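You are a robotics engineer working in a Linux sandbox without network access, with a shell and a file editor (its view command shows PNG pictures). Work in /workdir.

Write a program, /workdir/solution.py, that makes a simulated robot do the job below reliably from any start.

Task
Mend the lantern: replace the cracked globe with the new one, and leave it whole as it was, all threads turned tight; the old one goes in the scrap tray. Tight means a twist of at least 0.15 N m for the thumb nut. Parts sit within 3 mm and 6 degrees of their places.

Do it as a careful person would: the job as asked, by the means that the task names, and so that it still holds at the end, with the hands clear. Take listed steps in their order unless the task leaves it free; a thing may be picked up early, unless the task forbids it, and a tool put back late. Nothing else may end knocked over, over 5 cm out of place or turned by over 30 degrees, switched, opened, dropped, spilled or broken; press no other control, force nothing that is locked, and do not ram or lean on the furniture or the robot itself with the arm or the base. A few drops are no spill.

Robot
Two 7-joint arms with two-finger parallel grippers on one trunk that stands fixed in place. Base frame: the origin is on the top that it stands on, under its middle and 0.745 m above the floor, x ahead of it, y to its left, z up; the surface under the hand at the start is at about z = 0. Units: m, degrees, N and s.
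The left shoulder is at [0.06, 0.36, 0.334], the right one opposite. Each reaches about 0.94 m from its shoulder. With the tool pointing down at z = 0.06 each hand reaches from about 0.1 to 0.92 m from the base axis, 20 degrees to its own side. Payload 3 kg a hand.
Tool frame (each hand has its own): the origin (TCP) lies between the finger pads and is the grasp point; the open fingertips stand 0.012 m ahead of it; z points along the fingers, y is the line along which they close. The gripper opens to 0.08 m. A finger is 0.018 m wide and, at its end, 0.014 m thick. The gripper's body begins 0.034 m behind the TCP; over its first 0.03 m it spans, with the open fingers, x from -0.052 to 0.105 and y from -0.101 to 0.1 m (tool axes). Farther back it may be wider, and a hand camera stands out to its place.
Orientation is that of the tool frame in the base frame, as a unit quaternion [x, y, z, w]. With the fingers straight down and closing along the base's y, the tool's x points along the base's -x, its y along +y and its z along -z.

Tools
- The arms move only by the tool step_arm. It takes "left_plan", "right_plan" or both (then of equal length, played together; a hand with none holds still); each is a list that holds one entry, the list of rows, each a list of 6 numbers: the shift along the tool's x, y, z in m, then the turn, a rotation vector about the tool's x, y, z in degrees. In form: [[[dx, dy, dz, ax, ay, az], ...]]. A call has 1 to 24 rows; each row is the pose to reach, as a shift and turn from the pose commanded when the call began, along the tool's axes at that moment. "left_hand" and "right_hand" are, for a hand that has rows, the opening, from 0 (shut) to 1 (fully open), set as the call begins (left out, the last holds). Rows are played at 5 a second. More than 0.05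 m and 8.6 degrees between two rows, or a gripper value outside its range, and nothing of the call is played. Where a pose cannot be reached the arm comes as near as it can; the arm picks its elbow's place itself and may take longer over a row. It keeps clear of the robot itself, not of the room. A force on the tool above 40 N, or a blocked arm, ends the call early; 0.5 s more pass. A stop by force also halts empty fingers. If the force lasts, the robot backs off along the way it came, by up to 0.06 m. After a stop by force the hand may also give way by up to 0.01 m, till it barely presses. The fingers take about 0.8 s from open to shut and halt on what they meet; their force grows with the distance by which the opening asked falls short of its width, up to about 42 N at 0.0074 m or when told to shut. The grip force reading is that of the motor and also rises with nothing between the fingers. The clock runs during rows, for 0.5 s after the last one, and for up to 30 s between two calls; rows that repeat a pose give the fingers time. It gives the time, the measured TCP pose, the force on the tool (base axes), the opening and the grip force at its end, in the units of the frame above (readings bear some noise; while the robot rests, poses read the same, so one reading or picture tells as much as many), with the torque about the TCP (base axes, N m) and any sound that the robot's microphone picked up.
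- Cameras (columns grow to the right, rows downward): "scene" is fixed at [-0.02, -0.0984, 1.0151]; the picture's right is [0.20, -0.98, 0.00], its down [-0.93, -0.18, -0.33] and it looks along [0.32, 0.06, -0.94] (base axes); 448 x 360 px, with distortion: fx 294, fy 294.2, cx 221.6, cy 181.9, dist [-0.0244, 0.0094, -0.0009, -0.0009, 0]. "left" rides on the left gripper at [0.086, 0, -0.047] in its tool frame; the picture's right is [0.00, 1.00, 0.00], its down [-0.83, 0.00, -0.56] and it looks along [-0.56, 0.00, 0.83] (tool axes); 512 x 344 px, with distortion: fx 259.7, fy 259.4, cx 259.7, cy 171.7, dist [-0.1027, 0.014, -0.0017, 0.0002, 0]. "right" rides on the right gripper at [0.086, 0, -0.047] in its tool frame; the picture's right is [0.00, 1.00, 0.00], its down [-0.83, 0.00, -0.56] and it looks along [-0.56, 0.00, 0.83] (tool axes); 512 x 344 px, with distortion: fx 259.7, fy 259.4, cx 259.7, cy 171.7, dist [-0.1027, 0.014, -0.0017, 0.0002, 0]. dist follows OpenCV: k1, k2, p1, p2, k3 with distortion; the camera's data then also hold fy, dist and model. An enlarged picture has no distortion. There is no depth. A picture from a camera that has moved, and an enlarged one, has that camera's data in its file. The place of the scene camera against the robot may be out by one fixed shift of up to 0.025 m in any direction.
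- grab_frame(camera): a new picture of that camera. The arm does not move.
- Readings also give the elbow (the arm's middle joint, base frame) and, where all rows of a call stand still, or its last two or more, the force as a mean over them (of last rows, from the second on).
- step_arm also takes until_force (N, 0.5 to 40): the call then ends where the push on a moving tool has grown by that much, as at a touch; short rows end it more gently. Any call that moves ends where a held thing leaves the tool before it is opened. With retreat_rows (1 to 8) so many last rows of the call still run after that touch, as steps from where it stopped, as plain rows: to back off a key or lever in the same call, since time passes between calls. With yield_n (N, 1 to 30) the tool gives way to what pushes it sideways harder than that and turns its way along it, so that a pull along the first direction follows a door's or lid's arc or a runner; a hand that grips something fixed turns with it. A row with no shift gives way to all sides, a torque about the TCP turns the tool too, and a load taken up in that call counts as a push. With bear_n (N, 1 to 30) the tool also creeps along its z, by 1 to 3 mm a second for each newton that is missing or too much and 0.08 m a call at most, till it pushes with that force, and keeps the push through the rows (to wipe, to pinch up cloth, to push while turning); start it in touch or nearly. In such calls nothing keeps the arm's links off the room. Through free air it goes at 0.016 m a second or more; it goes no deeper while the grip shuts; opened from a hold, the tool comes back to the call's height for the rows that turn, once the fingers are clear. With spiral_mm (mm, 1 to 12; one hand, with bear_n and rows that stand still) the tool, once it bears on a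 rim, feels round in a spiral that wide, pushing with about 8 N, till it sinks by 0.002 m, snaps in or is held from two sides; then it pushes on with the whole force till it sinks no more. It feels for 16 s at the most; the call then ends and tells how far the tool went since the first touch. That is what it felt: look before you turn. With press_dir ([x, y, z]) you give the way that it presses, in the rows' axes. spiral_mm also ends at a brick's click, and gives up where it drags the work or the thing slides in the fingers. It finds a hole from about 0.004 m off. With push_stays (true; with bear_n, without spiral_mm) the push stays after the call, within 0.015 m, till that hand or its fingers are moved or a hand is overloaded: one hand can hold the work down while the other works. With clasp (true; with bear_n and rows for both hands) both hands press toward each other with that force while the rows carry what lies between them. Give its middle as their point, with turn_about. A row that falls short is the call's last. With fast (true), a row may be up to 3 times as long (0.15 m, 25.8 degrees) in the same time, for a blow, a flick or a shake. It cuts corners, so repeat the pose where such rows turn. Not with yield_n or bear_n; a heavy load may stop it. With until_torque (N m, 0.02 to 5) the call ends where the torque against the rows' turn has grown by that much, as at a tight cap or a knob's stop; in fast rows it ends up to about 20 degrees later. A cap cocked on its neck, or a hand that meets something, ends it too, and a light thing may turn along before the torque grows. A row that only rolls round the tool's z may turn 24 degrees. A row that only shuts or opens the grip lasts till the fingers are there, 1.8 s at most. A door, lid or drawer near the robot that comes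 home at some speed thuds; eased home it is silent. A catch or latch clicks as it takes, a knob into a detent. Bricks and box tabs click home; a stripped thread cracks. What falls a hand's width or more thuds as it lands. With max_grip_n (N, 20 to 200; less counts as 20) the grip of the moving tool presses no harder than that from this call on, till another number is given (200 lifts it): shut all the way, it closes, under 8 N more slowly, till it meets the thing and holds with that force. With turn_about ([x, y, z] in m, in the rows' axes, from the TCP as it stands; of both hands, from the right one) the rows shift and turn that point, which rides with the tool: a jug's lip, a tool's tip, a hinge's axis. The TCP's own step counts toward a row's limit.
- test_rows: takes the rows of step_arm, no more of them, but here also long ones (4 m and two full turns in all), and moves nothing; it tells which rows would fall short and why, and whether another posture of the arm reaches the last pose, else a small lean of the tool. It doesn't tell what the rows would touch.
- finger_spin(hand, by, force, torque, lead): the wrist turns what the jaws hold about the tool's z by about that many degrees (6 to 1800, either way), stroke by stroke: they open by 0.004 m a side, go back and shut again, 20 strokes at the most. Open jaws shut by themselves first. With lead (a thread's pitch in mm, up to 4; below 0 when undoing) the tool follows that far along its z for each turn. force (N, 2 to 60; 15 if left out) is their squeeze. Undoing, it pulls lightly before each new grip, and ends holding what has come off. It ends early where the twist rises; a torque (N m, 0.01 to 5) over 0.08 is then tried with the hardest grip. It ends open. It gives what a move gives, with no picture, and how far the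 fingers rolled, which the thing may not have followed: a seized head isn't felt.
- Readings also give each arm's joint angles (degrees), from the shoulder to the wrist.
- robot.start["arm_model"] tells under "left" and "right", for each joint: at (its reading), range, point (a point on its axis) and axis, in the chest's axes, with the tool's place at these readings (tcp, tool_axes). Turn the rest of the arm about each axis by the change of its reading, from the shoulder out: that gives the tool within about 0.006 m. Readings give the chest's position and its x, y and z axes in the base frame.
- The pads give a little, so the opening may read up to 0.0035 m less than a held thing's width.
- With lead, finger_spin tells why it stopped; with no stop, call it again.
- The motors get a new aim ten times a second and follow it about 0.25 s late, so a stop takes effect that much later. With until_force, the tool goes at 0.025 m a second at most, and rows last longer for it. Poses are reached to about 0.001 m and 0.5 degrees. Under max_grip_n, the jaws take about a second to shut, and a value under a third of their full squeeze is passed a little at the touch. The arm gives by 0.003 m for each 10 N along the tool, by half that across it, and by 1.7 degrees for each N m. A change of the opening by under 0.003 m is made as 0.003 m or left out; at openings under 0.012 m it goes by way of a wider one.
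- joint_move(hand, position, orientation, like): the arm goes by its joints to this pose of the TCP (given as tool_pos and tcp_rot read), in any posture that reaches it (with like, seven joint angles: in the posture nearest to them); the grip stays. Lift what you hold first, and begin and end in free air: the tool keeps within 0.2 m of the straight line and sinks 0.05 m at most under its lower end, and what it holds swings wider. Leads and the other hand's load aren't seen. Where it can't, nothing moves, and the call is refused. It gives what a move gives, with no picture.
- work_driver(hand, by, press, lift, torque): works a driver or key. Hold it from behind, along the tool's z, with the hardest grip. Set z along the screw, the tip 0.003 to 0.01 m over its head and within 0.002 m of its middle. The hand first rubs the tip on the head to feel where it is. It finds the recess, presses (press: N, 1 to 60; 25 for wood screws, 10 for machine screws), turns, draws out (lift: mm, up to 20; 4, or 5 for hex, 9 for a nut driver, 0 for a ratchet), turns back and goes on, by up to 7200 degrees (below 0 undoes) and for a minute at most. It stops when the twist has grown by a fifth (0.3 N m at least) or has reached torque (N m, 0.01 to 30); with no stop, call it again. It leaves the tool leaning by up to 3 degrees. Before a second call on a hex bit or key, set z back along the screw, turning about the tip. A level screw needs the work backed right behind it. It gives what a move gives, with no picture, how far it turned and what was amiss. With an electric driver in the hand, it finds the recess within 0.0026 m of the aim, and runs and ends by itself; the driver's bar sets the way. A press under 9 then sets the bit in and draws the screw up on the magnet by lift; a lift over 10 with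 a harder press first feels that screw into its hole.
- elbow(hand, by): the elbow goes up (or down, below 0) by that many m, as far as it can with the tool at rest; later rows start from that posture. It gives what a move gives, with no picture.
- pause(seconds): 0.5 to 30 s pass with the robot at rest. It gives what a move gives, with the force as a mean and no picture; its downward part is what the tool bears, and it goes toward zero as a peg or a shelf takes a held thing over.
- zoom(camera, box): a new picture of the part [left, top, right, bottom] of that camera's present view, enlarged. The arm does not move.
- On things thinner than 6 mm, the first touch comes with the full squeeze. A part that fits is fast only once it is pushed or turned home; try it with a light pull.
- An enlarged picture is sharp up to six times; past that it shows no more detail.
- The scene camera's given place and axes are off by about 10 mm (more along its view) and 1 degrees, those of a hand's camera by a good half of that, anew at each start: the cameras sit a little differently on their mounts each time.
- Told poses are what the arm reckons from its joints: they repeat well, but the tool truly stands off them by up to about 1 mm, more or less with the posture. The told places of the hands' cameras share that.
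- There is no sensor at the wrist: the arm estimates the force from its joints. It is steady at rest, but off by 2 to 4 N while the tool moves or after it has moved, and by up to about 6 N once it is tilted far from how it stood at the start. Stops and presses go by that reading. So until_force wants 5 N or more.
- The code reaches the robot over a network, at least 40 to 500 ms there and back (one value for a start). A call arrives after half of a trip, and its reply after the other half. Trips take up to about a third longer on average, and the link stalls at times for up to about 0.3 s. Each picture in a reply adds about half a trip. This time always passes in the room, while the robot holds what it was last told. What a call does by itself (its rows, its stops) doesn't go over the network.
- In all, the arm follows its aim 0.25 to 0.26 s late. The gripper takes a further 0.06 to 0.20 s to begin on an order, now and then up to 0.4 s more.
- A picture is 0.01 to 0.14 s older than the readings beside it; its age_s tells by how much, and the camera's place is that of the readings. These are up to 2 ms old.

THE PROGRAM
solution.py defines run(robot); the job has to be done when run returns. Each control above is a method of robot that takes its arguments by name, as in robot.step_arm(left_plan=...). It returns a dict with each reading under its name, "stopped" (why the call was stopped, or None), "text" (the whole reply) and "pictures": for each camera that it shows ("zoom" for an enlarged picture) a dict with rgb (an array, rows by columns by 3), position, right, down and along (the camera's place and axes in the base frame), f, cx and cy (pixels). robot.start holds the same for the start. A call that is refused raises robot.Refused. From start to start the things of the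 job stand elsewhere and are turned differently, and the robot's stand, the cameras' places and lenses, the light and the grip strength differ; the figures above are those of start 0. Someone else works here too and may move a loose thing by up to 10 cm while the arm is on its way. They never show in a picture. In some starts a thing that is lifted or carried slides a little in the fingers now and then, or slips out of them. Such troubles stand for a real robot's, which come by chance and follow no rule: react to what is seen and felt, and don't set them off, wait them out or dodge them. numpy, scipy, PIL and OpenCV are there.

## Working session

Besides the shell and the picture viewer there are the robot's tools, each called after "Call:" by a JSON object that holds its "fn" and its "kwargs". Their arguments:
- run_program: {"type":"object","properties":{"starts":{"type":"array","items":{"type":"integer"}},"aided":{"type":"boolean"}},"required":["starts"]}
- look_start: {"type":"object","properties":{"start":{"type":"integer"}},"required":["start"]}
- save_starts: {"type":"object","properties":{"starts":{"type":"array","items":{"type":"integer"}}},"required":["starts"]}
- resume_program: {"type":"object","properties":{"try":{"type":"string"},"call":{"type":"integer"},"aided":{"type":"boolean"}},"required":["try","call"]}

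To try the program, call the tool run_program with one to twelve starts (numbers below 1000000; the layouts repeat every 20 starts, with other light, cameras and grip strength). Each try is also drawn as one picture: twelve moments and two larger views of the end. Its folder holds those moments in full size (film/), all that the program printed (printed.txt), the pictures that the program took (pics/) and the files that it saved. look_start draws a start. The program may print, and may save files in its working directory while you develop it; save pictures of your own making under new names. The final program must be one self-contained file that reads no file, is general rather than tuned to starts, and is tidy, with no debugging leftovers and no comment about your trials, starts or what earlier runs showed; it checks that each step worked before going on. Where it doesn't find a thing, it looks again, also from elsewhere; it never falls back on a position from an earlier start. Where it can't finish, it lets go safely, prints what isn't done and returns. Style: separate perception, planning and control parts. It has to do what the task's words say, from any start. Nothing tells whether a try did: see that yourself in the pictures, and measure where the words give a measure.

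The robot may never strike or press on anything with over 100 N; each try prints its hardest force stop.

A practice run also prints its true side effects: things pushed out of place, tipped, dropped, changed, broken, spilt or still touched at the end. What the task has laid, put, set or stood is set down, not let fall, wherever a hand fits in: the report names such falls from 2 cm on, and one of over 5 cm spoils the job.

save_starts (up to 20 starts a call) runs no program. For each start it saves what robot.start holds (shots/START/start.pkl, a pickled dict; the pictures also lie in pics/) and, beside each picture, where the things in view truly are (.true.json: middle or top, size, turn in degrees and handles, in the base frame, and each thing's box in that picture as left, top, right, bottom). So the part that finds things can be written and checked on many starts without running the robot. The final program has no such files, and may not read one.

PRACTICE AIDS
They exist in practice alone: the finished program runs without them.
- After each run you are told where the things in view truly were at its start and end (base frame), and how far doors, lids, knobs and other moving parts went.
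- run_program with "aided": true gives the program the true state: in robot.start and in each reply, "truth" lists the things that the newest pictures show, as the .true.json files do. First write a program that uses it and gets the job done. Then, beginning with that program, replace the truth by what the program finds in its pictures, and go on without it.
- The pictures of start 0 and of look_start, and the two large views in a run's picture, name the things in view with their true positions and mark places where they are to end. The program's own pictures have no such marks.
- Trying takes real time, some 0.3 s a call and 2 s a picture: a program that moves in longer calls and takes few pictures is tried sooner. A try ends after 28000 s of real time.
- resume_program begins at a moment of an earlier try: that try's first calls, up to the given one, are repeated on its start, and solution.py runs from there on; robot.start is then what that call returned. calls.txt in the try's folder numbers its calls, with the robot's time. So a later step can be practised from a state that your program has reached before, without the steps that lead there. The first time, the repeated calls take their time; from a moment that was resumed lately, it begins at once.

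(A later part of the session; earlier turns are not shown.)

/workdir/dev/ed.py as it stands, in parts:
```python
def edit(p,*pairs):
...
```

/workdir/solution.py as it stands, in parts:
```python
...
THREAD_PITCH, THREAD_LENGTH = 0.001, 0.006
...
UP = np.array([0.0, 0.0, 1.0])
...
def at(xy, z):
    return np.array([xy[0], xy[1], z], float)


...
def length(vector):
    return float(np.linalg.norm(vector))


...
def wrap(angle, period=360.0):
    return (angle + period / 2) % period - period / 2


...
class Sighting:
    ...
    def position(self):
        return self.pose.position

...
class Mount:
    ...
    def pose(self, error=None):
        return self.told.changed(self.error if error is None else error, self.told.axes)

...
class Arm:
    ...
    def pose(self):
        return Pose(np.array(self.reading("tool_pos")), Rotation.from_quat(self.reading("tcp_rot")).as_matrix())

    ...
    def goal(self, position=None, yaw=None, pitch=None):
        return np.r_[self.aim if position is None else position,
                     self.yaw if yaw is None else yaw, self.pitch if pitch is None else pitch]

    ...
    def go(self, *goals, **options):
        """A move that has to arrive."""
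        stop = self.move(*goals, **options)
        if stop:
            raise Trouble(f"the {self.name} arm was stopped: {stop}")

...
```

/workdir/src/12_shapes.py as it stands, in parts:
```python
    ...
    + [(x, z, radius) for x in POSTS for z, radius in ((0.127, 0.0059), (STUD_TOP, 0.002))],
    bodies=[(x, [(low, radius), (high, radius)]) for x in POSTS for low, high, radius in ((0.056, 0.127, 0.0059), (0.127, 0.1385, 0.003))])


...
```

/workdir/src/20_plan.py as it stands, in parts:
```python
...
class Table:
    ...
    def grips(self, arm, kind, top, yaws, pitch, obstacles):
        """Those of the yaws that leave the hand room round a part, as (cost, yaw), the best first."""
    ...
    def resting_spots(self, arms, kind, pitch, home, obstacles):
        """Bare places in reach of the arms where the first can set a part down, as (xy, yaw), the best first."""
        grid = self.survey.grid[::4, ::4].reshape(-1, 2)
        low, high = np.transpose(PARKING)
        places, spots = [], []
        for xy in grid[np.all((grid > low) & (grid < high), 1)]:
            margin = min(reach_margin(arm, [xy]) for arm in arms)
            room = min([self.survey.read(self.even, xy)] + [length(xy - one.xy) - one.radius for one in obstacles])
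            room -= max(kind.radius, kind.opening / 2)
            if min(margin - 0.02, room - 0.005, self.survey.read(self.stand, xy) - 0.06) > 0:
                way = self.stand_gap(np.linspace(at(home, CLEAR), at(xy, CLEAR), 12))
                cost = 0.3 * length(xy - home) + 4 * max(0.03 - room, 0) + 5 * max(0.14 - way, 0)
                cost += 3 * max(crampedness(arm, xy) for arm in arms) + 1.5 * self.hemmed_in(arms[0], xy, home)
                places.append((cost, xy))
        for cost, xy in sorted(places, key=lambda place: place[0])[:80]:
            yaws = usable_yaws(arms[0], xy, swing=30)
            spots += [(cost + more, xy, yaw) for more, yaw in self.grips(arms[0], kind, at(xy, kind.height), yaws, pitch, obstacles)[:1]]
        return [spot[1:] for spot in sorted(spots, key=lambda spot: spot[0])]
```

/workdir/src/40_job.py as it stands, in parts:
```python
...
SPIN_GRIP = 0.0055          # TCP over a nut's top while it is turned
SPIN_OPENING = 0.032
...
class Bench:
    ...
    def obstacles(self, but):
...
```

```bash
cd /workdir && sed -n 1020,1430p solution.py
```

```text
    def lower(self, position):
        """Goes down where the way should be free, so slowly that a touch is no blow. A light push may be a false reading."""
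        for _ in range(2):
            before = self.aim[2]
            stop = self.move(self.goal(position), step=0.0025, settle=1, until_force=10)
            if not stop:
                return self.trim()
            if "as much as was asked" not in stop or before - self.aim[2] < 0.002:
                break
        raise Trouble(f"something is in the way of the {self.name} hand")

    def touch_down(self, z):
        """Goes slowly down till the tool bears, to a little below z at most. Returns whether it bears."""
        return "force" in str(self.move(self.goal(at(self.aim, z - 0.005)), step=0.0007, until_force=5))

    def escape(self, z):
        """Goes gently up to a height; where the robot itself is in the way, at a slant."""
        away = at(heading(bearing(self.aim[:2] - self.other_shoulder)), 0)
        for slant in (0.0, 0.25, 0.5):
            way = max(z - self.aim[2], 0.0)
            if not self.move(self.goal(self.aim + way * (UP + slant * away)), step=0.015, settle=1):
                return

    def rise(self, z):
        if self.aim[2] < z - 0.002:
            self.go(self.goal(at(self.aim, z)), step=0.03)


# ======================================================================================
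# The job
# ======================================================================================

SPIN_GRIP = 0.0055          # TCP over a nut's top while it is turned
SPIN_OPENING = 0.032
TWIST_STEP = 6.0            # between two looks while a nut is tightened
FINGER_TIGHT = 0.38         # N m, about the most that the fingers can give
HEIGHT_DOUBT = 0.0008       # by so much the camera may misjudge a part's height; a nut's counted turns are finer
STILL_FAST = 6.2            # N, a pull that no free part needs, and that is less than the lantern's weight


class Bench:
    """Looking at, fetching and setting down the things on the table."""

    def __init__(self, robot):
        self.arms = [Arm(robot, name) for name in ("left", "right")]
        self.nuts = [Part("thumb nut", NUT, "brass", x, NUT_TOP) for x in POSTS]
        self.hood = Part("hood", HOOD, "paint", 0, HOOD_TOP)
        self.old = Part("cracked globe", GLOBE, "yellow", 0, GLOBE_TOP)
        self.new = Part("new globe", GLOBE, "white", 0, GLOBE_TOP)
        self.parts = self.nuts + [self.hood, self.old, self.new]
        self.lantern = Lantern(self.nuts + [self.hood, self.old])
        self.arm = self.table = self.scrap = self.idle_turn = self.trouble = None
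        self.surveys = 0
        self.failed = []        # (xy, yaw) at which a part could not be taken or set down

    # ---- arms ----

    @property
    def other_arm(self):
        return next(arm for arm in self.arms if arm is not self.arm)

    def use(self, arm, work):
        """Makes an arm the working one, and turns the other's shoulder narrow side on to the work."""
        idle = next(one for one in self.arms if one is not arm)
        turn = float(np.clip(10 - idle.side * idle.azimuth(np.asarray(work)), 10, 55))
        if not self.arm:
            for one in self.arms:
                one.rise(0.39)
        elif arm is not self.arm:
            self.withdraw()
        if arm is not self.arm or (abs(turn - self.idle_turn) > 10 and length(work[:2] - idle.shoulder) < 0.33):
            idle.posture([turn, -15, -turn - 55, 110, 0, 75, -45])
            self.idle_turn = turn
        if arm is not self.arm:
            arm.posture(READY)
            self.arm = arm
        if arm.wood is None:
            arm.wood = table_colour([arm.look()])
        if self.lantern.pose and not arm.mount.proven:
            self.search_lantern()

    def withdraw(self):
        position = np.array([0.32, 0.08 * self.arm.side, 0.4])
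        self.arm.travel(position, nearest_yaw(self.arm, position, self.arm.yaw), height=self.clear_height())

    def arm_for(self, places):
        """The arm that suits some places best; the working one unless it is cramped."""
        return max(self.arms, key=lambda arm: min(reach_margin(arm, places), 0.025) + 0.005 * (arm is self.arm))

    def clear_height(self):
        """The TCP height at which the hand, with what it holds, passes over everything."""
        return max(CLEAR, (HOOD_TOP if self.hood in self.lantern.parts else STUD_TOP) + 0.022 + self.arm.hang)

    def obstacles(self, but):
        loose = [part for part in self.parts if part.pose is not None and part is not but]
        found = [Obstacle(part.pose.position[:2], part.kind.radius, part.pose.position[2]) for part in loose]
        for x, radius, top in [(0, TANK_RADIUS, TANK_TOP), (0, DOME_RADIUS, HOOD_TOP)] + [(x, NUT_RADIUS, HOOD_TOP) for x in POSTS]:
            found.append(Obstacle(self.lantern.pose.carry([x, 0, 0])[:2], radius, top))
        if self.old.pose is None and but is not self.old and self.scrap is not None:
            found.append(Obstacle(self.scrap[0], 0.04, GLOBE_HEIGHT + TRAY_FLOOR))
        return found

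    # ---- looking ----

    def look_round(self):
        """Surveys the whole table, each time from other places."""
        arm, views = self.arm, []
        ahead, aside, yaw = ((0.35, 0.0, 0), (0.36, -0.05, 15), (0.38, 0.04, -15))[self.surveys % 3]
        self.surveys += 1
        across = sorted((0.33, 0.06, -0.2), key=lambda y: abs(arm.side * y - arm.aim[1]))
        for y in sorted(across, reverse=across[0] > 0):
            arm.travel(np.array([ahead, arm.side * (y + aside), 0.45]), arm.side * yaw, 30, height=self.clear_height())
            views.append(arm.look())
            if arm.held:
                views[-1].block(arm.held.hull(arm.pose @ arm.held.in_hand))
        arm.wood = table_colour(views)
        survey = Survey(views, arm.wood)
        self.table, self.scrap = Table(survey), survey.scrap_tray() or self.scrap
        for one in self.arms:
            one.table = self.table
        return survey

    def hover(self, point, yaws, above, back=0.02, pitch=0.0):
        """Goes to look at a point, with the first of the yaws that is in reach. Returns whether one was."""
        arm = self.arm
        for yaw in yaws:
            position = viewpoint(arm, point, yaw, above, back)
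            room = self.table.stand_gap(hand_points(position, yaw, pitch))
            if room > 0.004 and arm.reaches(arm.route(position, yaw, pitch, self.clear_height())):
                arm.travel(position, yaw, pitch, self.clear_height())
                return True
        return False

    def calibrate(self, sighting, guess):
        """Learns how the camera sits on the hand from more views of the lantern. Returns the lantern's pose, or None."""
        arm, sightings = self.arm, [sighting]
        guess, misfit = arm.mount.learn(sightings, guess)
        yaw = usable_yaws(arm, guess.position, guess.yaw + 90, 180, 55)[0]
        side = 1 if yaw < arm.yaw else -1
        for turn, pitch in ((50, 0), (0, 15), (-50, 0), (-25, 0), (0, 0), (25, 0)):
            if len(sightings) < 4 and self.hover(at(guess.position, NUT_TOP), [yaw + side * turn], 0.056, 0.01 + 0.003 * pitch, pitch):
                view = arm.look(guess.carry(np.concatenate([circle(point, 0.015) for point in sighting.points[::10]])))
                found = sight(view, sighting.shape, guess, 0.015, 0.005, 3, 1.0, sighting.covers)
                if found.good:
                    sightings.append(found)
                    guess, misfit = arm.mount.learn(sightings, guess)
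        arm.mount.proven = len(sightings) > 2 and misfit < 0.0007
        return guess if arm.mount.proven else None

    def see_lantern(self, view, reach, turn, sure=False):
        """Updates the lantern's pose from a view. Returns whether it was found; with sure, only by a fit beyond doubt."""
        lantern, part = self.lantern, self.arm.held
        shape, covers = lantern.model()
        if part:
            covers.append((part.shape, lantern.pose.inverse() @ view.carrier @ part.in_hand))
        guess = upright(at(lantern.pose.position, 0), lantern.pose.yaw)
        found = sight(view, shape, guess, reach, 0.0, turn, covers=covers)
        if not found.good or (sure and found.support < 0.68):
            return False
        lantern.pose = upright(found.position, found.pose.yaw)
        return True

    def inspect_lantern(self, xy):
        """Looks for the lantern near xy, whichever way it is turned. Returns whether it was found."""
        arm, lantern = self.arm, self.lantern
        if not self.hover(at(xy, NUT_TOP), usable_yaws(arm, xy), 0.14):
            return False
        view, (shape, covers), yaw = arm.look(), lantern.model(), lantern.pose.yaw if lantern.pose else 0.0
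        rise, lean = (0.0, 0.15) if arm.mount.proven else (0.015, 1.5)
        ends_differ = sum(nut in lantern.parts for nut in self.nuts) == 1
        found = max((sight(view, shape, upright(at(xy, 0), yaw + turn), 0.03, rise, 90, lean, covers)
                     for turn in (0, 180)[:1 + ends_differ]), key=lambda sighting: sighting.support)
        pose = upright(at(found.position, 0), found.pose.yaw) if found.good else None
        if pose and not arm.mount.proven:
            pose = self.calibrate(found, pose)
        lantern.pose = pose or lantern.pose
        return pose is not None

    def search_lantern(self):
        """Looks for the lantern where it last was, and then all over the table."""
        if self.lantern.pose and self.inspect_lantern(self.lantern.pose.position[:2]):
            return
        if not any(self.inspect_lantern(xy) for xy in self.look_round().lanterns()):
            raise Trouble("the lantern was not found")

    def overlook_lantern(self, turn, yaw=None, sure=False):
        """A close look at the lantern, which may have swung round a post by turn. Returns whether it was found."""
        arm, pose = self.arm, self.lantern.pose
        yaw = nearest_yaw(arm, pose.position, pose.yaw + 90, 180) if yaw is None else yaw
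        above = self.clear_height() + 0.006 - NUT_TOP
        arm.travel(viewpoint(arm, at(pose.position, NUT_TOP), yaw, above), yaw, height=self.clear_height() - 0.015)
        return self.see_lantern(arm.look(), 0.008 + POSTS[0] * math.radians(turn), turn, sure)

    def find_lantern(self, turn=9.0, yaw=None):
        """Where it has swung far round a nut, that nut still fits its old pose; so with a nut on it the fit has to be sure."""
        if not self.overlook_lantern(turn, yaw, any(nut in self.lantern.parts for nut in self.nuts)):
            self.search_lantern()
            if not self.overlook_lantern(4.0):
                raise Trouble("the lantern is not where it just was")

    def see_part(self, part, guess, reach, turn=4.0, rise=0.004, lean=0.15):
        """A close look at an upright part. Returns its pose, or None."""
        covers = []
        if length((guess.position - self.lantern.pose.position)[:2]) < TANK_RADIUS:
            covers = [(BASE_SHAPE, guess.inverse() @ self.lantern.pose)]
        view = self.arm.look(part.hull(guess, reach + 0.003))
        found = sight(view, part.shape, guess, reach, rise, 0 if part.kind.round else turn, lean, covers)
        return upright(found.position, found.pose.yaw) if found.good and found.distinct else None

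    def see_on_lantern(self, part):
        """Looks whether a part that was let go over its place is on the lantern. Returns its pose there, or None."""
        lantern = self.lantern
        seat = lantern.pose @ upright(part.seat)
        self.arm.travel(seat.position + UP * 0.055, self.work_yaw(part), height=seat.position[2] + 0.055)
        pose = (self.see_part(part, lantern.place(part), 0.003)
                or self.see_part(part, seat @ upright(UP * 0.008), 0.008, 12, 0.009, 3.0))
        lantern.parts = [other for other in lantern.parts if other is not part] + [part] * bool(pose)
        if pose:
            part.pose, rise = None, max(pose.position[2] - seat.position[2], 0.0)
            part.rise = rise if abs(rise - part.rise) > 2 * HEIGHT_DOUBT else part.rise
        else:
            part.pose, part.yaw = upright(at(seat.position, part.kind.height)), None
        return pose

    def inspect_part(self, part, guess):
        """Looks for a loose part near a guess. Returns whether it was found."""
        xy = guess.position[:2]
        self.use(self.arm_for([xy]), xy)
        yaws = sorted(usable_yaws(self.arm, xy), key=lambda yaw: part.yaw is not None and abs(yaw - part.yaw))
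        if not self.hover(at(xy, CLEAR), yaws, 0, 0.01):
            return False
        pose = self.see_part(part, guess, 0.02, 90)
        if pose and part in self.nuts and part.yaw is None:     # it has fallen
            part.kind = UPTURNED_NUT if shows_boss(self.arm.look(part.hull(pose, 0.02)), pose.position) else NUT
        if pose and abs(pose.position[2] - part.kind.height - TRAY_FLOOR / 2) < 0.006:
            part.pose, part.lying = pose, None
            return True
        return part.kind is GLOBE and self.see_lying(part, xy)

    def see_lying(self, globe, xy):
        """A close look for a globe that lies on its side. Returns whether it was found."""
        view = self.arm.look(circle(at(xy, GLOBE_RADIUS), GLOBE_HEIGHT))
        found = sight_lying(view, xy)
        middle = found.pose.carry(-UP * GLOBE_HEIGHT / 2)
        if found.support < 0.65 or (share_of(view, self.arm.wood, globe.material, middle, 0.02) or 0) < 0.6:
            return False
        globe.pose, globe.lying = upright(middle + UP * GLOBE_RADIUS), found.pose
        return True

    def likely_places(self, part, survey):
        radius = min(part.kind.radius, DOME_RADIUS)
        others = self.obstacles(part)
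        places = [xy for xy in survey.blobs(part.material, 0.6 * part.kind.height, radius)
                  if all(length(xy - other.xy) > 0.8 * other.radius for other in others)]
        return (survey.white_globes() if part is self.new else []) + sorted(places, key=lambda xy: length(xy - part.pose.position[:2]))

    def find_part(self, part):
        """Looks at a loose part from above; where it is not in its place, all over the table."""
        if part.pose is not None and self.inspect_part(part, part.pose):
            return
        for xy in self.likely_places(part, self.look_round()):
            if self.inspect_part(part, upright(at(xy, part.kind.height), part.pose.yaw if part.pose else 0.0)):
                return
        raise Trouble(f"the {part.name} was not found")

    def see_held(self, view):
        """Updates how the held part sits in the fingers."""
        part = self.arm.held
        found = sight_held(view, part)
        if not found.good:
            raise Trouble(f"the {part.name} is not as it was in the fingers")
        part.in_hand = view.carrier.inverse() @ found.pose
        return found.pose

    # ---- picking up and setting down ----

    def gets_to(self, position, yaw, pitch=0.0, swing=0.0):
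        """Whether the tool gets down to a pose and can swing there."""
        arm, height = self.arm, self.clear_height()
        goals = arm.route(at(position, height), yaw, pitch, height)
        goals += [arm.goal(at(position, z), yaw, pitch) for z in np.linspace(height, position[2], 15)]
        return arm.reaches(goals + [arm.goal(position - UP * 0.006, yaw + turn, pitch) for turn in (-swing, swing)])

    def work_yaw(self, part, swing=0.0):
        """The yaw for a part's place on the lantern: the fingers close along the posts' line on the hood, else across it."""
        top = self.lantern.place(part).position
        for yaw in usable_yaws(self.arm, top, self.lantern.pose.yaw + 90 * (part is self.hood), 180, swing + 10):
            if self.gets_to(grip_position(part.kind, top), yaw, 0.0, swing):
                return yaw
        raise Trouble(f"the place of the {part.name} is out of reach")

    def loose_grip(self, part):
        """The yaw and pitch at which to take a loose part, or None. Grips that it can be fitted with come first."""
        arm, kind, pose = self.arm, part.kind, part.pose
        yaws, ranked = usable_yaws(arm, pose.position, 0.0 if kind.round else pose.yaw + 90), []
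        for pitch in (0.0, -LEAN, LEAN):
            for cost, yaw in self.table.grips(arm, kind, pose.position, yaws, pitch, self.obstacles(part)):
                cost += 0.4 * bool(pitch) + abs(yaw - (arm.yaw if part.yaw is None else part.yaw)) / 1000
                cost += 0.3 * sum(length(xy - pose.position[:2]) < 0.015 and abs(wrap(yaw - tried, 180)) < 45 for xy, tried in self.failed)
                if not kind.round:
                    same_way_round = usable_yaws(arm, self.lantern.pose.position, yaw + self.lantern.pose.yaw - pose.yaw, 360)
                    cost += 0.6 * (abs(wrap(yaw - pose.yaw - 90, 180)) > 15) + 0.3 * (not same_way_round)
                ranked.append((cost, yaw, pitch))
        for _, yaw, pitch in sorted(ranked):
            if self.gets_to(grip_position(kind, pose.position, pitch), yaw, pitch):
                return yaw, pitch
        return None

    def pick_up(self, part, guess, yaw, pitch=0.0):
        arm, kind = self.arm, part.kind
        arm.travel(at(guess.position, CLEAR), yaw, pitch, CLEAR, opening=kind.opening)
        arm.lower(guess.position + UP * 0.035)
        pose = self.see_part(part, guess, 0.005)
        if pose is None:
            raise Trouble(f"the {part.name} is not where it just was")
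        arm.centre_on(pose.position + UP * 0.03, yaw if kind.round else yaw + wrap(pose.yaw - guess.yaw, 180))
        arm.lower(grip_position(kind, pose.position, pitch))
        arm.centre_on(grip_position(kind, pose.position, pitch))
        part.in_hand = arm.pose.inverse() @ pose
        if not arm.shut_on(part):
            raise Trouble(f"the fingers missed the {part.name}")
        before, start = arm.force, arm.aim
        for height in (0.006, 0.009):
            arm.go(arm.goal(start + UP * height), step=0.003, settle=1)
            if (before - arm.force)[2] > STILL_FAST:
                arm.go(arm.goal(start), step=0.003, settle=1)
                part.rise = min(part.rise, THREAD_LENGTH - THREAD_PITCH / 2)
                raise Trouble(f"the {part.name} does not come off")
        arm.held, part.pose = part, None
        if part in self.lantern.parts:
            self.lantern.parts.remove(part)
        arm.go(arm.goal(start + UP * 0.025), step=0.008)
        arm.rise(self.clear_height())

    def pick_up_lying(self, globe):
        """Takes a lying globe near one end. It then sits askew in the fingers, and comes upright as it is set down."""
        for arm in (self.arm, self.other_arm):
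            self.use(arm, globe.pose.position)
            for end, position, yaw, pitch in lying_grips(arm, globe.lying):
                room = self.table.clearance(hand_points(position, yaw, pitch), self.obstacles(globe))
                if room > 0.004 and self.gets_to(position, yaw, pitch):
                    arm.travel(at(position, CLEAR), yaw, pitch, CLEAR, opening=0.08)
                    arm.lower(position)
                    globe.in_hand = Pose(position, tool_axes(yaw, pitch)).inverse() @ end
                    if not arm.shut_on(globe):
                        raise Trouble(f"the fingers missed the {globe.name}")
                    arm.held, globe.pose, globe.lying = globe, None, None
                    return arm.rise(self.clear_height())
        raise Trouble(f"there is no room to take the {globe.name}")

    def bring_down(self, top, yaw, tolerance):
        """Lowers the held part, which hangs just above its place, till it rests with its top at a position."""
        arm, part = self.arm, self.arm.held
        for _ in range(4):
            before = arm.pose.position[2]
            bears = arm.touch_down(carrying_pose(part, top, yaw)[0][2])
            over = self.see_held(arm.look()).position[2] - top[2]
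            if bears and tolerance[0] < over < tolerance[1]:
                return
            if over < tolerance[0] or before - arm.pose.position[2] < 0.0003:
                break
        raise Trouble(f"the {part.name} does not rest in its place")

    def let_go(self):
        arm, part = self.arm, self.arm.held
        pose = arm.pose @ part.in_hand
        arm.held = None
        arm.grip(part.kind.opening)
        return upright(pose.position, pose.yaw)

    def set_down(self, spots, floor, material):
        """Sets the held part on the first of the spots (xy, yaw) that is in reach and that the camera shows to be bare."""
        arm, part = self.arm, self.arm.held
        for xy, yaw in sorted(spots, key=lambda spot: sum(length(spot[0] - tried) < 0.025 for tried, _ in self.failed)):
            top = at(xy, floor + part.kind.height)
            position, yaw, pitch = carrying_pose(part, top, yaw)
            if not self.gets_to(position, yaw, pitch):
                continue
            self.failed.append((xy, yaw))
            arm.travel(at(position, self.clear_height()), yaw, pitch, self.clear_height(), step=0.03)
            view = arm.look()
            view.block(part.hull(self.see_held(view)))
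            share = share_of(view, arm.wood, material, at(xy, floor), part.kind.radius + 0.012)
            if share is not None and share < 0.85:
                return False
            arm.centre_on(*carrying_pose(part, at(xy, (view.carrier @ part.in_hand).position[2]), yaw), tolerance=0.003)
            arm.lower(carrying_pose(part, top + UP * 0.011, yaw)[0])
            self.bring_down(top, yaw, (-0.003, TRAY_FLOOR + 0.002))
            part.pose, part.yaw = self.let_go(), yaw
            self.failed.pop()
            arm.rise(top[2] + 0.05)
            pose = self.see_part(part, part.pose, 0.005)
            arm.rise(CLEAR)
            if pose is None:
                raise Trouble(f"the {part.name} does not stand where it was set down")
            part.pose = pose
            return True
        return False

    def park(self, arms=()):
        """Sets the held part down on the table, in reach of the working arm and of the given ones."""
        part = self.arm.held
        for _ in range(3):
            home = self.lantern.pose.position[:2]
            obstacles = self.obstacles(part) + [Obstacle(home, TANK_RADIUS + 0.02, HOOD_TOP)]   # it may walk a little
            if self.hood in self.lantern.parts:
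                reserved = self.table.resting_spots([self.arm], HOOD, 0.0, home, obstacles)[:1]
                obstacles += [Obstacle(xy, HOOD.radius + 0.01, HOOD_HEIGHT) for xy, _ in reserved]
            spots = self.table.resting_spots([self.arm, *arms], part.kind, pitch_in_hand(part), home, obstacles)
            if self.set_down(spots, 0.0, "floor"):
```

```bash
cd /workdir && sed -n 1430,1817p solution.py
```

```text
            if self.set_down(spots, 0.0, "floor"):
                return
            self.look_round()
        raise Trouble(f"there is no room for the {part.name}")

    def fetch(self, part, goal):
        """Gets a part straight into the hand of an arm that reaches the goal; where need be, by way of the table."""
        for _ in range(4):
            if self.arm.held and self.arm.held is not part:
                self.park()
            if part in self.lantern.parts:
                place = self.lantern.place(part).position
                self.use(self.arm_for([place, goal]), place)
                self.find_lantern()
                self.pick_up(part, self.lantern.place(part), self.work_yaw(part))
            elif not self.arm.held:
                self.take_loose(part, goal)
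            if part.kind is UPTURNED_NUT:
                self.turn_over(part)
            if reach_margin(self.arm, [goal]) < 0:
                self.park([self.other_arm])
            elif askew(part):
                self.park()
            else:
                return
        raise Trouble(f"there is no good hold on the {part.name}")

    def take_loose(self, part, goal):
        if part.pose is None:
            self.find_part(part)
        for _ in range(2):
            xy = part.pose.position[:2]
            arm = self.arm_for([xy, goal])
            self.use(arm if reach_margin(arm, [xy, goal]) > 0 else self.arm_for([xy]), xy)
            self.find_part(part)
            if length(part.pose.position[:2] - xy) < 0.02:
                break
        if part.lying:
            return self.pick_up_lying(part)
        if part.kind is UPTURNED_NUT and not self.other_arm.mount.proven:
            self.use(self.other_arm, self.lantern.pose.position)
        xy, grip = part.pose.position[:2], self.loose_grip(part)
        if grip is None and reach_margin(self.other_arm, [xy]) > -0.02:
            self.use(self.other_arm, xy)
            grip = self.loose_grip(part)
        if grip is None:
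            raise Trouble(f"there is no room to take the {part.name}")
        self.failed.append((xy, grip[0]))
        self.pick_up(part, part.pose, *grip)
        self.failed.pop()

    def turn_over(self, nut):
        """Hands an upturned nut to the other hand, which takes it from the far side and so has it the right way up."""
        giver, taker = self.arm, self.other_arm
        self.withdraw()
        for arm, angles in ((giver, READY), (taker, READY), (taker, ACCEPTING), (giver, OFFERING)):
            arm.posture(angles)
        pose, way = giver.pose @ nut.in_hand @ Pose(-UP * NUT_WHEEL, rotation([180, 0, 0])), giver.pose.axes[:, 2]
        yaw = taker.yaw + wrap(bearing(way) - taker.yaw)
        far, near, there = (taker.goal(pose.position + way * off, yaw, 90) for off in (0.1, 0.025, NUT.grip))
        taken = (giver.holds(nut) and not taker.move(far, near, step=0.02, settle=1, opening=NUT.opening)
                 and not taker.move(there, step=0.0025, settle=1, until_force=12) and taker.shut_on(nut))
        (giver if taken else taker).grip(NUT.opening)
        in_hand = taker.pose.inverse() @ pose
        taker.move(far, step=0.01)
        for arm in (taker, giver):
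            arm.posture(READY)
        if not taken:
            raise Trouble("the other hand did not get the nut")
        nut.kind, nut.in_hand, giver.held, taker.held = NUT, in_hand, None, nut
        self.use(taker, self.lantern.pose.position)

    def recover(self):
        """After a trouble: gets the hand back into free air, and notes where a lost part may be."""
        arm, part, slipped = self.arm, self.arm.held, isinstance(self.trouble, Slip)
        self.trouble = None
        if slipped:
            arm.held, part.pose, part.yaw = None, upright(at(arm.pose.position, part.kind.height)), None
        elif not part and arm.gap > 0.01:
            arm.grip(arm.gap + 0.008)
        arm.escape(self.clear_height())
        if slipped:
            arm.grip(part.kind.opening)
            if length((part.pose.position - self.lantern.place(part).position)[:2]) < 0.02:
                self.see_on_lantern(part)


class Job(Bench):
    """The steps of the repair. Each can be called again after a trouble, and goes on from where things stand."""

    def begin(self):
        self.use(self.arms[0], [0.3, 0.0])
        self.search_lantern()
        places = self.table.survey.white_globes() or self.look_round().white_globes()
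        if not places:
            raise Trouble("the new globe was not found")
        self.new.pose = upright(at(places[0], GLOBE_HEIGHT + TRAY_FLOOR))

    # ---- nuts on their posts ----

    def see_nut(self, nut, reach):
        """Looks at a nut between the fingers, and returns its top. Updates the lantern's place, and a rise that is clearly wrong."""
        guess = self.lantern.place(nut)
        view = self.arm.look(circle(guess.position, NUT_RADIUS + reach + 0.002))
        found = sight(view, NUT_FACE, guess, reach, 0.002)
        if not found.good:
            raise Trouble("a nut is not where it just was")
        self.lantern.pose = upright(self.lantern.pose.position + at(found.position - guess.position, 0), self.lantern.pose.yaw)
        miss = found.position[2] - NUT_TOP - nut.rise
        nut.rise += (miss - np.clip(miss, -HEIGHT_DOUBT, HEIGHT_DOUBT)) / 2
        return found.position

    def face_nut(self, nut):
        """Readies an arm for work on a nut, and returns the yaw in the middle of its strokes."""
        if self.arm.held:
            self.park()
        for _ in range(2):
            place = self.lantern.place(nut).position
            self.use(self.arm_for([place]), place)
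            self.find_lantern()
            if self.arm is self.arm_for([self.lantern.place(nut).position]):
                break
        return self.work_yaw(nut, 48)

    def square(self, yaw):
        return yaw + wrap(self.lantern.pose.yaw - yaw, 180)

    def straddle(self, nut, yaw):
        """From above: brings the open fingers down on either side of a nut."""
        arm = self.arm
        top = self.lantern.place(nut).position
        arm.travel(top + UP * 0.035, yaw, height=top[2] + 0.035, opening=SPIN_OPENING, max_grip_n=NUT.squeeze)
        arm.lower(top + UP * SPIN_GRIP)

    def stroke(self, nut, top, turn, shift):
        """Grips a nut and turns it by some degrees, while the tool also makes a small shift."""
        arm = self.arm
        arm.centre_on(top + UP * SPIN_GRIP)
        arm.go(arm.goal(arm.aim + shift + UP * THREAD_PITCH * turn / 360, arm.yaw + turn), turn=23, wait=3, opening=0.0)
        if not arm.holds(nut):
            raise Trouble("the fingers do not turn the nut")
        nut.count(turn)

    def spin(self, nut, sense, goal, extra=0):
        """Turns a nut up (sense 1) or down (-1) till its rise has passed the goal, and then by some extra strokes."""
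        middle, stalled = self.face_nut(nut), 0
        arm, home = self.arm, self.lantern.place(nut).position
        while stalled < 2:
            first, yaw, middle = nut.rise, self.lantern.pose.yaw, self.square(middle)
            self.straddle(nut, middle - sense * half_stroke(nut.rise))
            for count in range(9):
                last, top = self.lantern.place(nut).position, self.see_nut(nut, 0.004)
                if count and length((top - last)[:2]) > 0.003:          # the lantern may have swung round
                    break
                left = 360 * sense * (goal - nut.rise) / THREAD_PITCH
                if left < 15:
                    extra -= 1
                    if extra < 0:
                        return
                turn = sense * min(sense * (middle - arm.yaw) + half_stroke(nut.rise), left if sense < 0 else 180)
                if top[2] < NUT_TOP + THREAD_LENGTH - THREAD_PITCH / 2:
                    shift = limited(0.2 * at(home - top, 0), 0.0006)    # keeps the lantern from walking off
                else:
                    shift = -0.0007 * UP * (sense < 0)                  # helps the thread to take
                self.stroke(nut, top, turn, shift)
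                back = middle - sense * half_stroke(nut.rise) if count < 8 else arm.yaw
                arm.go(arm.goal(top + UP * (SPIN_GRIP + THREAD_PITCH * turn / 360), back), turn=23, wait=2, settle=1, opening=SPIN_OPENING)
                arm.trim()
            self.find_lantern(15.0, arm.yaw)
            if sense < 0 and nut.rise < 2 * HEIGHT_DOUBT and wrap(yaw - self.lantern.pose.yaw) > 10:
                nut.rise = 0.0                                          # it is on its seat
                return
            stalled += sense * (nut.rise - first) < 0.0008
        raise Trouble("a nut does not follow its thread")

    def turn_in(self, nut):
        """One stroke down the thread. A nut that has come back on its stud may lock if it is undone at once."""
        self.straddle(nut, self.face_nut(nut) + 30)
        self.stroke(nut, self.see_nut(nut, 0.004), -60, -0.0007 * UP)
        self.arm.grip(SPIN_OPENING)

    def take_off_nut(self, nut):
        if nut in self.lantern.parts:
            if nut.rise > THREAD_LENGTH - THREAD_PITCH:
                self.turn_in(nut)
            self.spin(nut, 1, THREAD_LENGTH - 0.0003, extra=3)
        self.put_aside(nut)

    def turned_along(self):
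        """While a nut is gripped: looks whether the lantern has left its yaw."""
        pose, (shape, covers) = self.lantern.pose, self.lantern.model((NUT, HOOD))
        found = sight(self.arm.look(), shape, pose, 0.008, 0.0, 8.0, 0.7, covers)
        return found.support < 0.4 or wrap(pose.yaw - found.pose.yaw) > 3 or found.pose.tilt > 2

    def twist_step(self):
        self.arm.go(self.arm.goal(yaw=self.arm.yaw - TWIST_STEP), turn=TWIST_STEP)
        return self.arm.twist

    def firm_stroke(self, nut, middle):
        """Turns a nut down step by step, till it is hard to turn or the lantern turns along. Returns by how much.

        The hand bears on the nut, so that the lantern stands firm; the twist counts from what the same steps read in the air.
        """
        arm, top = self.arm, self.lantern.place(nut).position
        arm.travel(top + UP * 0.035, middle + 30 + 4 * TWIST_STEP, height=top[2] + 0.035)
        idle = np.mean([self.twist_step() for _ in range(4)])
        self.straddle(nut, middle + 30)
        top = self.see_nut(nut, 0.004)
        arm.centre_on(top + UP * SPIN_GRIP)
        if not arm.shut_on(nut):
            raise Trouble("the fingers do not turn the nut")
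        inward = limited(at(arm.shoulder - top[:2], 0), 0.0006) + limited(at(self.lantern.pose.position - top, 0), 0.0004)
        arm.go(arm.goal(arm.aim + inward - UP * 0.003), step=0.002)
        twists = [0.0]
        while arm.yaw > middle - 29:
            twists.append(self.twist_step() - idle)
            nut.count(-TWIST_STEP)
            nut.twist = max(nut.twist, np.mean(twists[-2:]))
            if nut.twist > FINGER_TIGHT or self.turned_along():
                break
        arm.grip(SPIN_OPENING)
        return middle + 30 - arm.yaw

    def tighten(self, nut):
        """Tight is a twist well over the measure; or one over it, at which the lantern turns along or the fingers slip."""
        middle, left, swing = self.face_nut(nut), 360 * (nut.rise + 2 * HEIGHT_DOUBT) / THREAD_PITCH, 0.0
        while left > 0 and swing < 2.5 and nut.twist <= FINGER_TIGHT:
            before = self.lantern.pose.yaw
            left -= self.firm_stroke(nut, self.square(middle))
            self.find_lantern(15.0, self.arm.yaw)
            swing = wrap(before - self.lantern.pose.yaw)
        if nut.rise > THREAD_PITCH / 2 or nut.twist < TIGHT:
            nut.twist = 0.0
            raise Trouble("a nut does not get tight")
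        print(f"A nut is tight, at about {nut.twist:.2f} N m.")

    # ---- parts off and on ----

    def put_aside(self, part):
        if part in self.lantern.parts or self.arm.held is part:
            if self.arm.held is not part:
                self.fetch(part, self.lantern.place(part).position)
            self.park()
        else:
            self.find_part(part)

    def scrap_spots(self):
        """Places in the scrap tray, as (xy, yaw), the best first."""
        arm, (middle, side) = self.arm, self.scrap
        spots = []
        for along, across in itertools.product((0, -0.03, 0.03), (0, -0.02, 0.02)):
            xy = middle + along * heading(side) + across * heading(side + 90)
            top = at(xy, TRAY_FLOOR + GLOBE_HEIGHT)
            ranked = self.table.grips(arm, GLOBE, top, usable_yaws(arm, xy), pitch_in_hand(self.old), self.obstacles(self.old))
            spots += [(cost + 2 * length(xy - middle) + 3 * crampedness(arm, xy), xy, yaw) for cost, yaw in ranked[:4]]
        return [spot[1:] for spot in sorted(spots, key=lambda spot: spot[0])]

    def scrapped(self):
        """Looks whether the cracked globe already stands in the scrap tray."""
        if self.old.pose is None or self.scrap is None:
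            return False
        self.find_part(self.old)
        offset = upright(at(self.scrap[0], 0), self.scrap[1]).inverse().carry(self.old.pose.position)[:2]
        return bool(np.all(np.abs(offset) < SCRAP_SIZE / 2 - GLOBE_RADIUS))

    def scrap_old_globe(self):
        if self.scrapped():
            return
        if self.old not in self.lantern.parts:
            self.look_round()
        for _ in range(3):
            if self.scrap is not None:
                self.fetch(self.old, self.scrap[0])
                self.use(self.arm, self.scrap[0])
                if self.set_down(self.scrap_spots(), TRAY_FLOOR, "grey"):
                    return
            self.look_round()
        raise Trouble("the scrap tray was not found")

    def line_up(self, part, yaw, above):
        """Brings the held part straight above its place on the lantern, with both in view. Returns the yaw."""
        arm = self.arm
        for count in range(4):
            if not part.kind.round:
                yaw += wrap(self.lantern.pose.yaw - yaw_in_hand(part) - yaw, 180)
            position, yaw, pitch = carrying_pose(part, self.lantern.place(part).position + UP * above, yaw)
            if count and length(position - arm.pose.position) < 0.002 and abs(pitch - arm.pitch) < 1.2 and abs(yaw - arm.yaw) < 1.2:
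                arm.centre_on(position, yaw, pitch)
                return yaw
            if askew(part):
                break
            if arm.aim[2] > position[2] + 0.02:
                arm.travel(at(position, arm.aim[2]), yaw, pitch, step=0.03)
                arm.lower(position)
            arm.centre_on(position, yaw, pitch)
            view = arm.look()
            self.see_held(view)
            if not self.see_lantern(view, 0.003, 2.0):
                raise Trouble("the lantern is not where it just was")
        arm.rise(self.clear_height())
        self.park()
        raise Trouble(f"the {part.name} could not be lined up")

    def sits(self, part):
        """Looks whether a part that was set on the lantern is in its place."""
        place = self.lantern.pose.carry(part.seat + UP * THREAD_LENGTH * (part.kind is NUT))
        pose = self.see_on_lantern(part)
        return bool(pose) and length(pose.position - place) < 0.0022

    def fit(self, part):
        """Sets a part in its place on the lantern."""
        if part in self.lantern.parts and self.sits(part):
            return
        self.fetch(part, self.lantern.place(part).position)
        part.rise = THREAD_LENGTH * (part.kind is NUT)
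        self.find_lantern()
        arm, yaw = self.arm, self.work_yaw(part)
        if part is self.hood:   # the same way round as it was, if the wrist can
            yaws = usable_yaws(arm, self.lantern.pose.position, self.lantern.pose.yaw - yaw_in_hand(part), 360)
            yaw = next((one for one in yaws if self.gets_to(self.lantern.place(part).position, one)), yaw)
        if part.kind is GLOBE:
            yaw = self.line_up(part, yaw, STUD_TOP + 0.015 + GLOBE_HEIGHT - GLOBE_TOP)
        yaw = self.line_up(part, yaw, part.kind.hover)
        if part is self.hood:
            arm.lower(arm.aim - UP * 0.012)
        self.bring_down(self.lantern.place(part).position, yaw, (-0.002, 0.0015))
        self.let_go()
        self.lantern.parts.append(part)
        if not self.sits(part):
            raise Trouble(f"the {part.name} does not sit in its place")

    def put_on_nut(self, nut):
        if nut not in self.lantern.parts or nut.rise > THREAD_LENGTH - THREAD_PITCH / 2:
            self.fit(nut)
        self.spin(nut, -1, 0.0003)

    def leave(self):
        if self.arm.held:
            self.park()
        self.withdraw()

    def give_up(self):
        """With no place found for the held part: lowers it till it rests on what lies below, and lets it go."""
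        if self.arm.held:
            self.arm.touch_down(self.arm.held.kind.height)
            self.let_go()
        self.arm.escape(CLEAR)

    def steps(self):
        first, second = self.nuts
        return [("find the lantern and the new globe", self.begin),
                ("take off the first nut", lambda: self.take_off_nut(first)),
                ("take off the second nut", lambda: self.take_off_nut(second)),
                ("take off the hood", lambda: self.put_aside(self.hood)),
                ("put the cracked globe in the scrap tray", self.scrap_old_globe),
                ("put in the new globe", lambda: self.fit(self.new)),
                ("put on the hood", lambda: self.fit(self.hood)),
                ("screw on the first nut", lambda: self.put_on_nut(first)),
                ("screw on the second nut", lambda: self.put_on_nut(second)),
                ("tighten the second nut", lambda: self.tighten(second)),
                ("tighten the first nut", lambda: self.tighten(first)),
                ("take the hands away", self.leave)]


def attempt(job, robot, step, tries=6):
    """Runs a step till it works. Returns whether it did."""
    for _ in range(tries):
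        try:
            if job.trouble and job.arm:
                job.recover()
            step()
            return True
        except (Trouble, robot.Refused, ValueError, cv2.error) as trouble:
            print(f"Trouble: {trouble}")
            job.trouble = trouble
    return False


def run(robot):
    job = Job(robot)
    steps = job.steps()
    for index, (name, step) in enumerate(steps):
        if not attempt(job, robot, step):
            if job.arm and not attempt(job, robot, job.leave, 2):
                attempt(job, robot, job.give_up, 2)
            print("Not done: " + "; ".join(name for name, _ in steps[index:]))
            return
    print("The lantern is mended.")
```

```bash
cd /workdir && cp -r src src_v7 && python3 - <<'P'
from dev.ed import edit
edit('src/12_shapes.py',
("""    bodies=[(x, [(low, radius), (high, radius)]) for x in POSTS for low, high, radius in ((0.056, 0.127, 0.0059), (0.127, 0.1385, 0.003))])""",
"""    bodies=[(x, [(low, radius), (high, radius)])
            for x in POSTS for low, high, radius in ((0.056, 0.127, 0.0059), (0.127, 0.1385, 0.003))])"""))
edit('src/20_plan.py',
("""            spots += [(cost + more, xy, yaw) for more, yaw in self.grips(arms[0], kind, at(xy, kind.height), yaws, pitch, obstacles)[:1]]""",
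"""            best = self.grips(arms[0], kind, at(xy, kind.height), yaws, pitch, obstacles)[:1]
            spots += [(cost + more, xy, yaw) for more, yaw in best]"""))
edit('src/40_job.py',
("""                cost += 0.3 * sum(length(xy - pose.position[:2]) < 0.015 and abs(wrap(yaw - tried, 180)) < 45 for xy, tried in self.failed)""",
"""                cost += 0.3 * sum(length(xy - pose.position[:2]) < 0.015 and abs(wrap(yaw - tried, 180)) < 45
                                  for xy, tried in self.failed)"""),
("""                arm.go(arm.goal(top + UP * (SPIN_GRIP + THREAD_PITCH * turn / 360), back), turn=23, wait=2, settle=1, opening=SPIN_OPENING)""",
"""                arm.go(arm.goal(top + UP * (SPIN_GRIP + THREAD_PITCH * turn / 360), back),
                       turn=23, wait=2, settle=1, opening=SPIN_OPENING)"""),
("""        others = self.obstacles(part)
        places = [xy for xy in survey.blobs""","""        others, last = self.obstacles(part), (part.pose or self.lantern.pose).position[:2]
        places = [xy for xy in survey.blobs"""),
("""sorted(places, key=lambda xy: length(xy - part.pose.position[:2]))""","""sorted(places, key=lambda xy: length(xy - last))"""))
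P
./final.sh; cp solution.py candidate_050.py
```

```text
unused local side in __init__
unused local x in model
unused local top in model
unused local end in sight_lying
unused local ends in lying_grips
unused local others in likely_places
attr? self CELL 530
attr? self CELL 586
attr? self CELL 597
attr? found append 637
attr? found append 659
attr? found append 312
attr? self SPREAD 382
attr? found append 1120
attr? found append 1122
attr? self CELL 518
attr? self CELL 518
attr? found append 569
attr? found append 798
attr? self CELL 601
attr? self CELL 530
attr? self CELL 530
attr? self CELL 537
attr? self CELL 567
attr? self CELL 569
attr? self CELL 583
1821 solution.py
0
```

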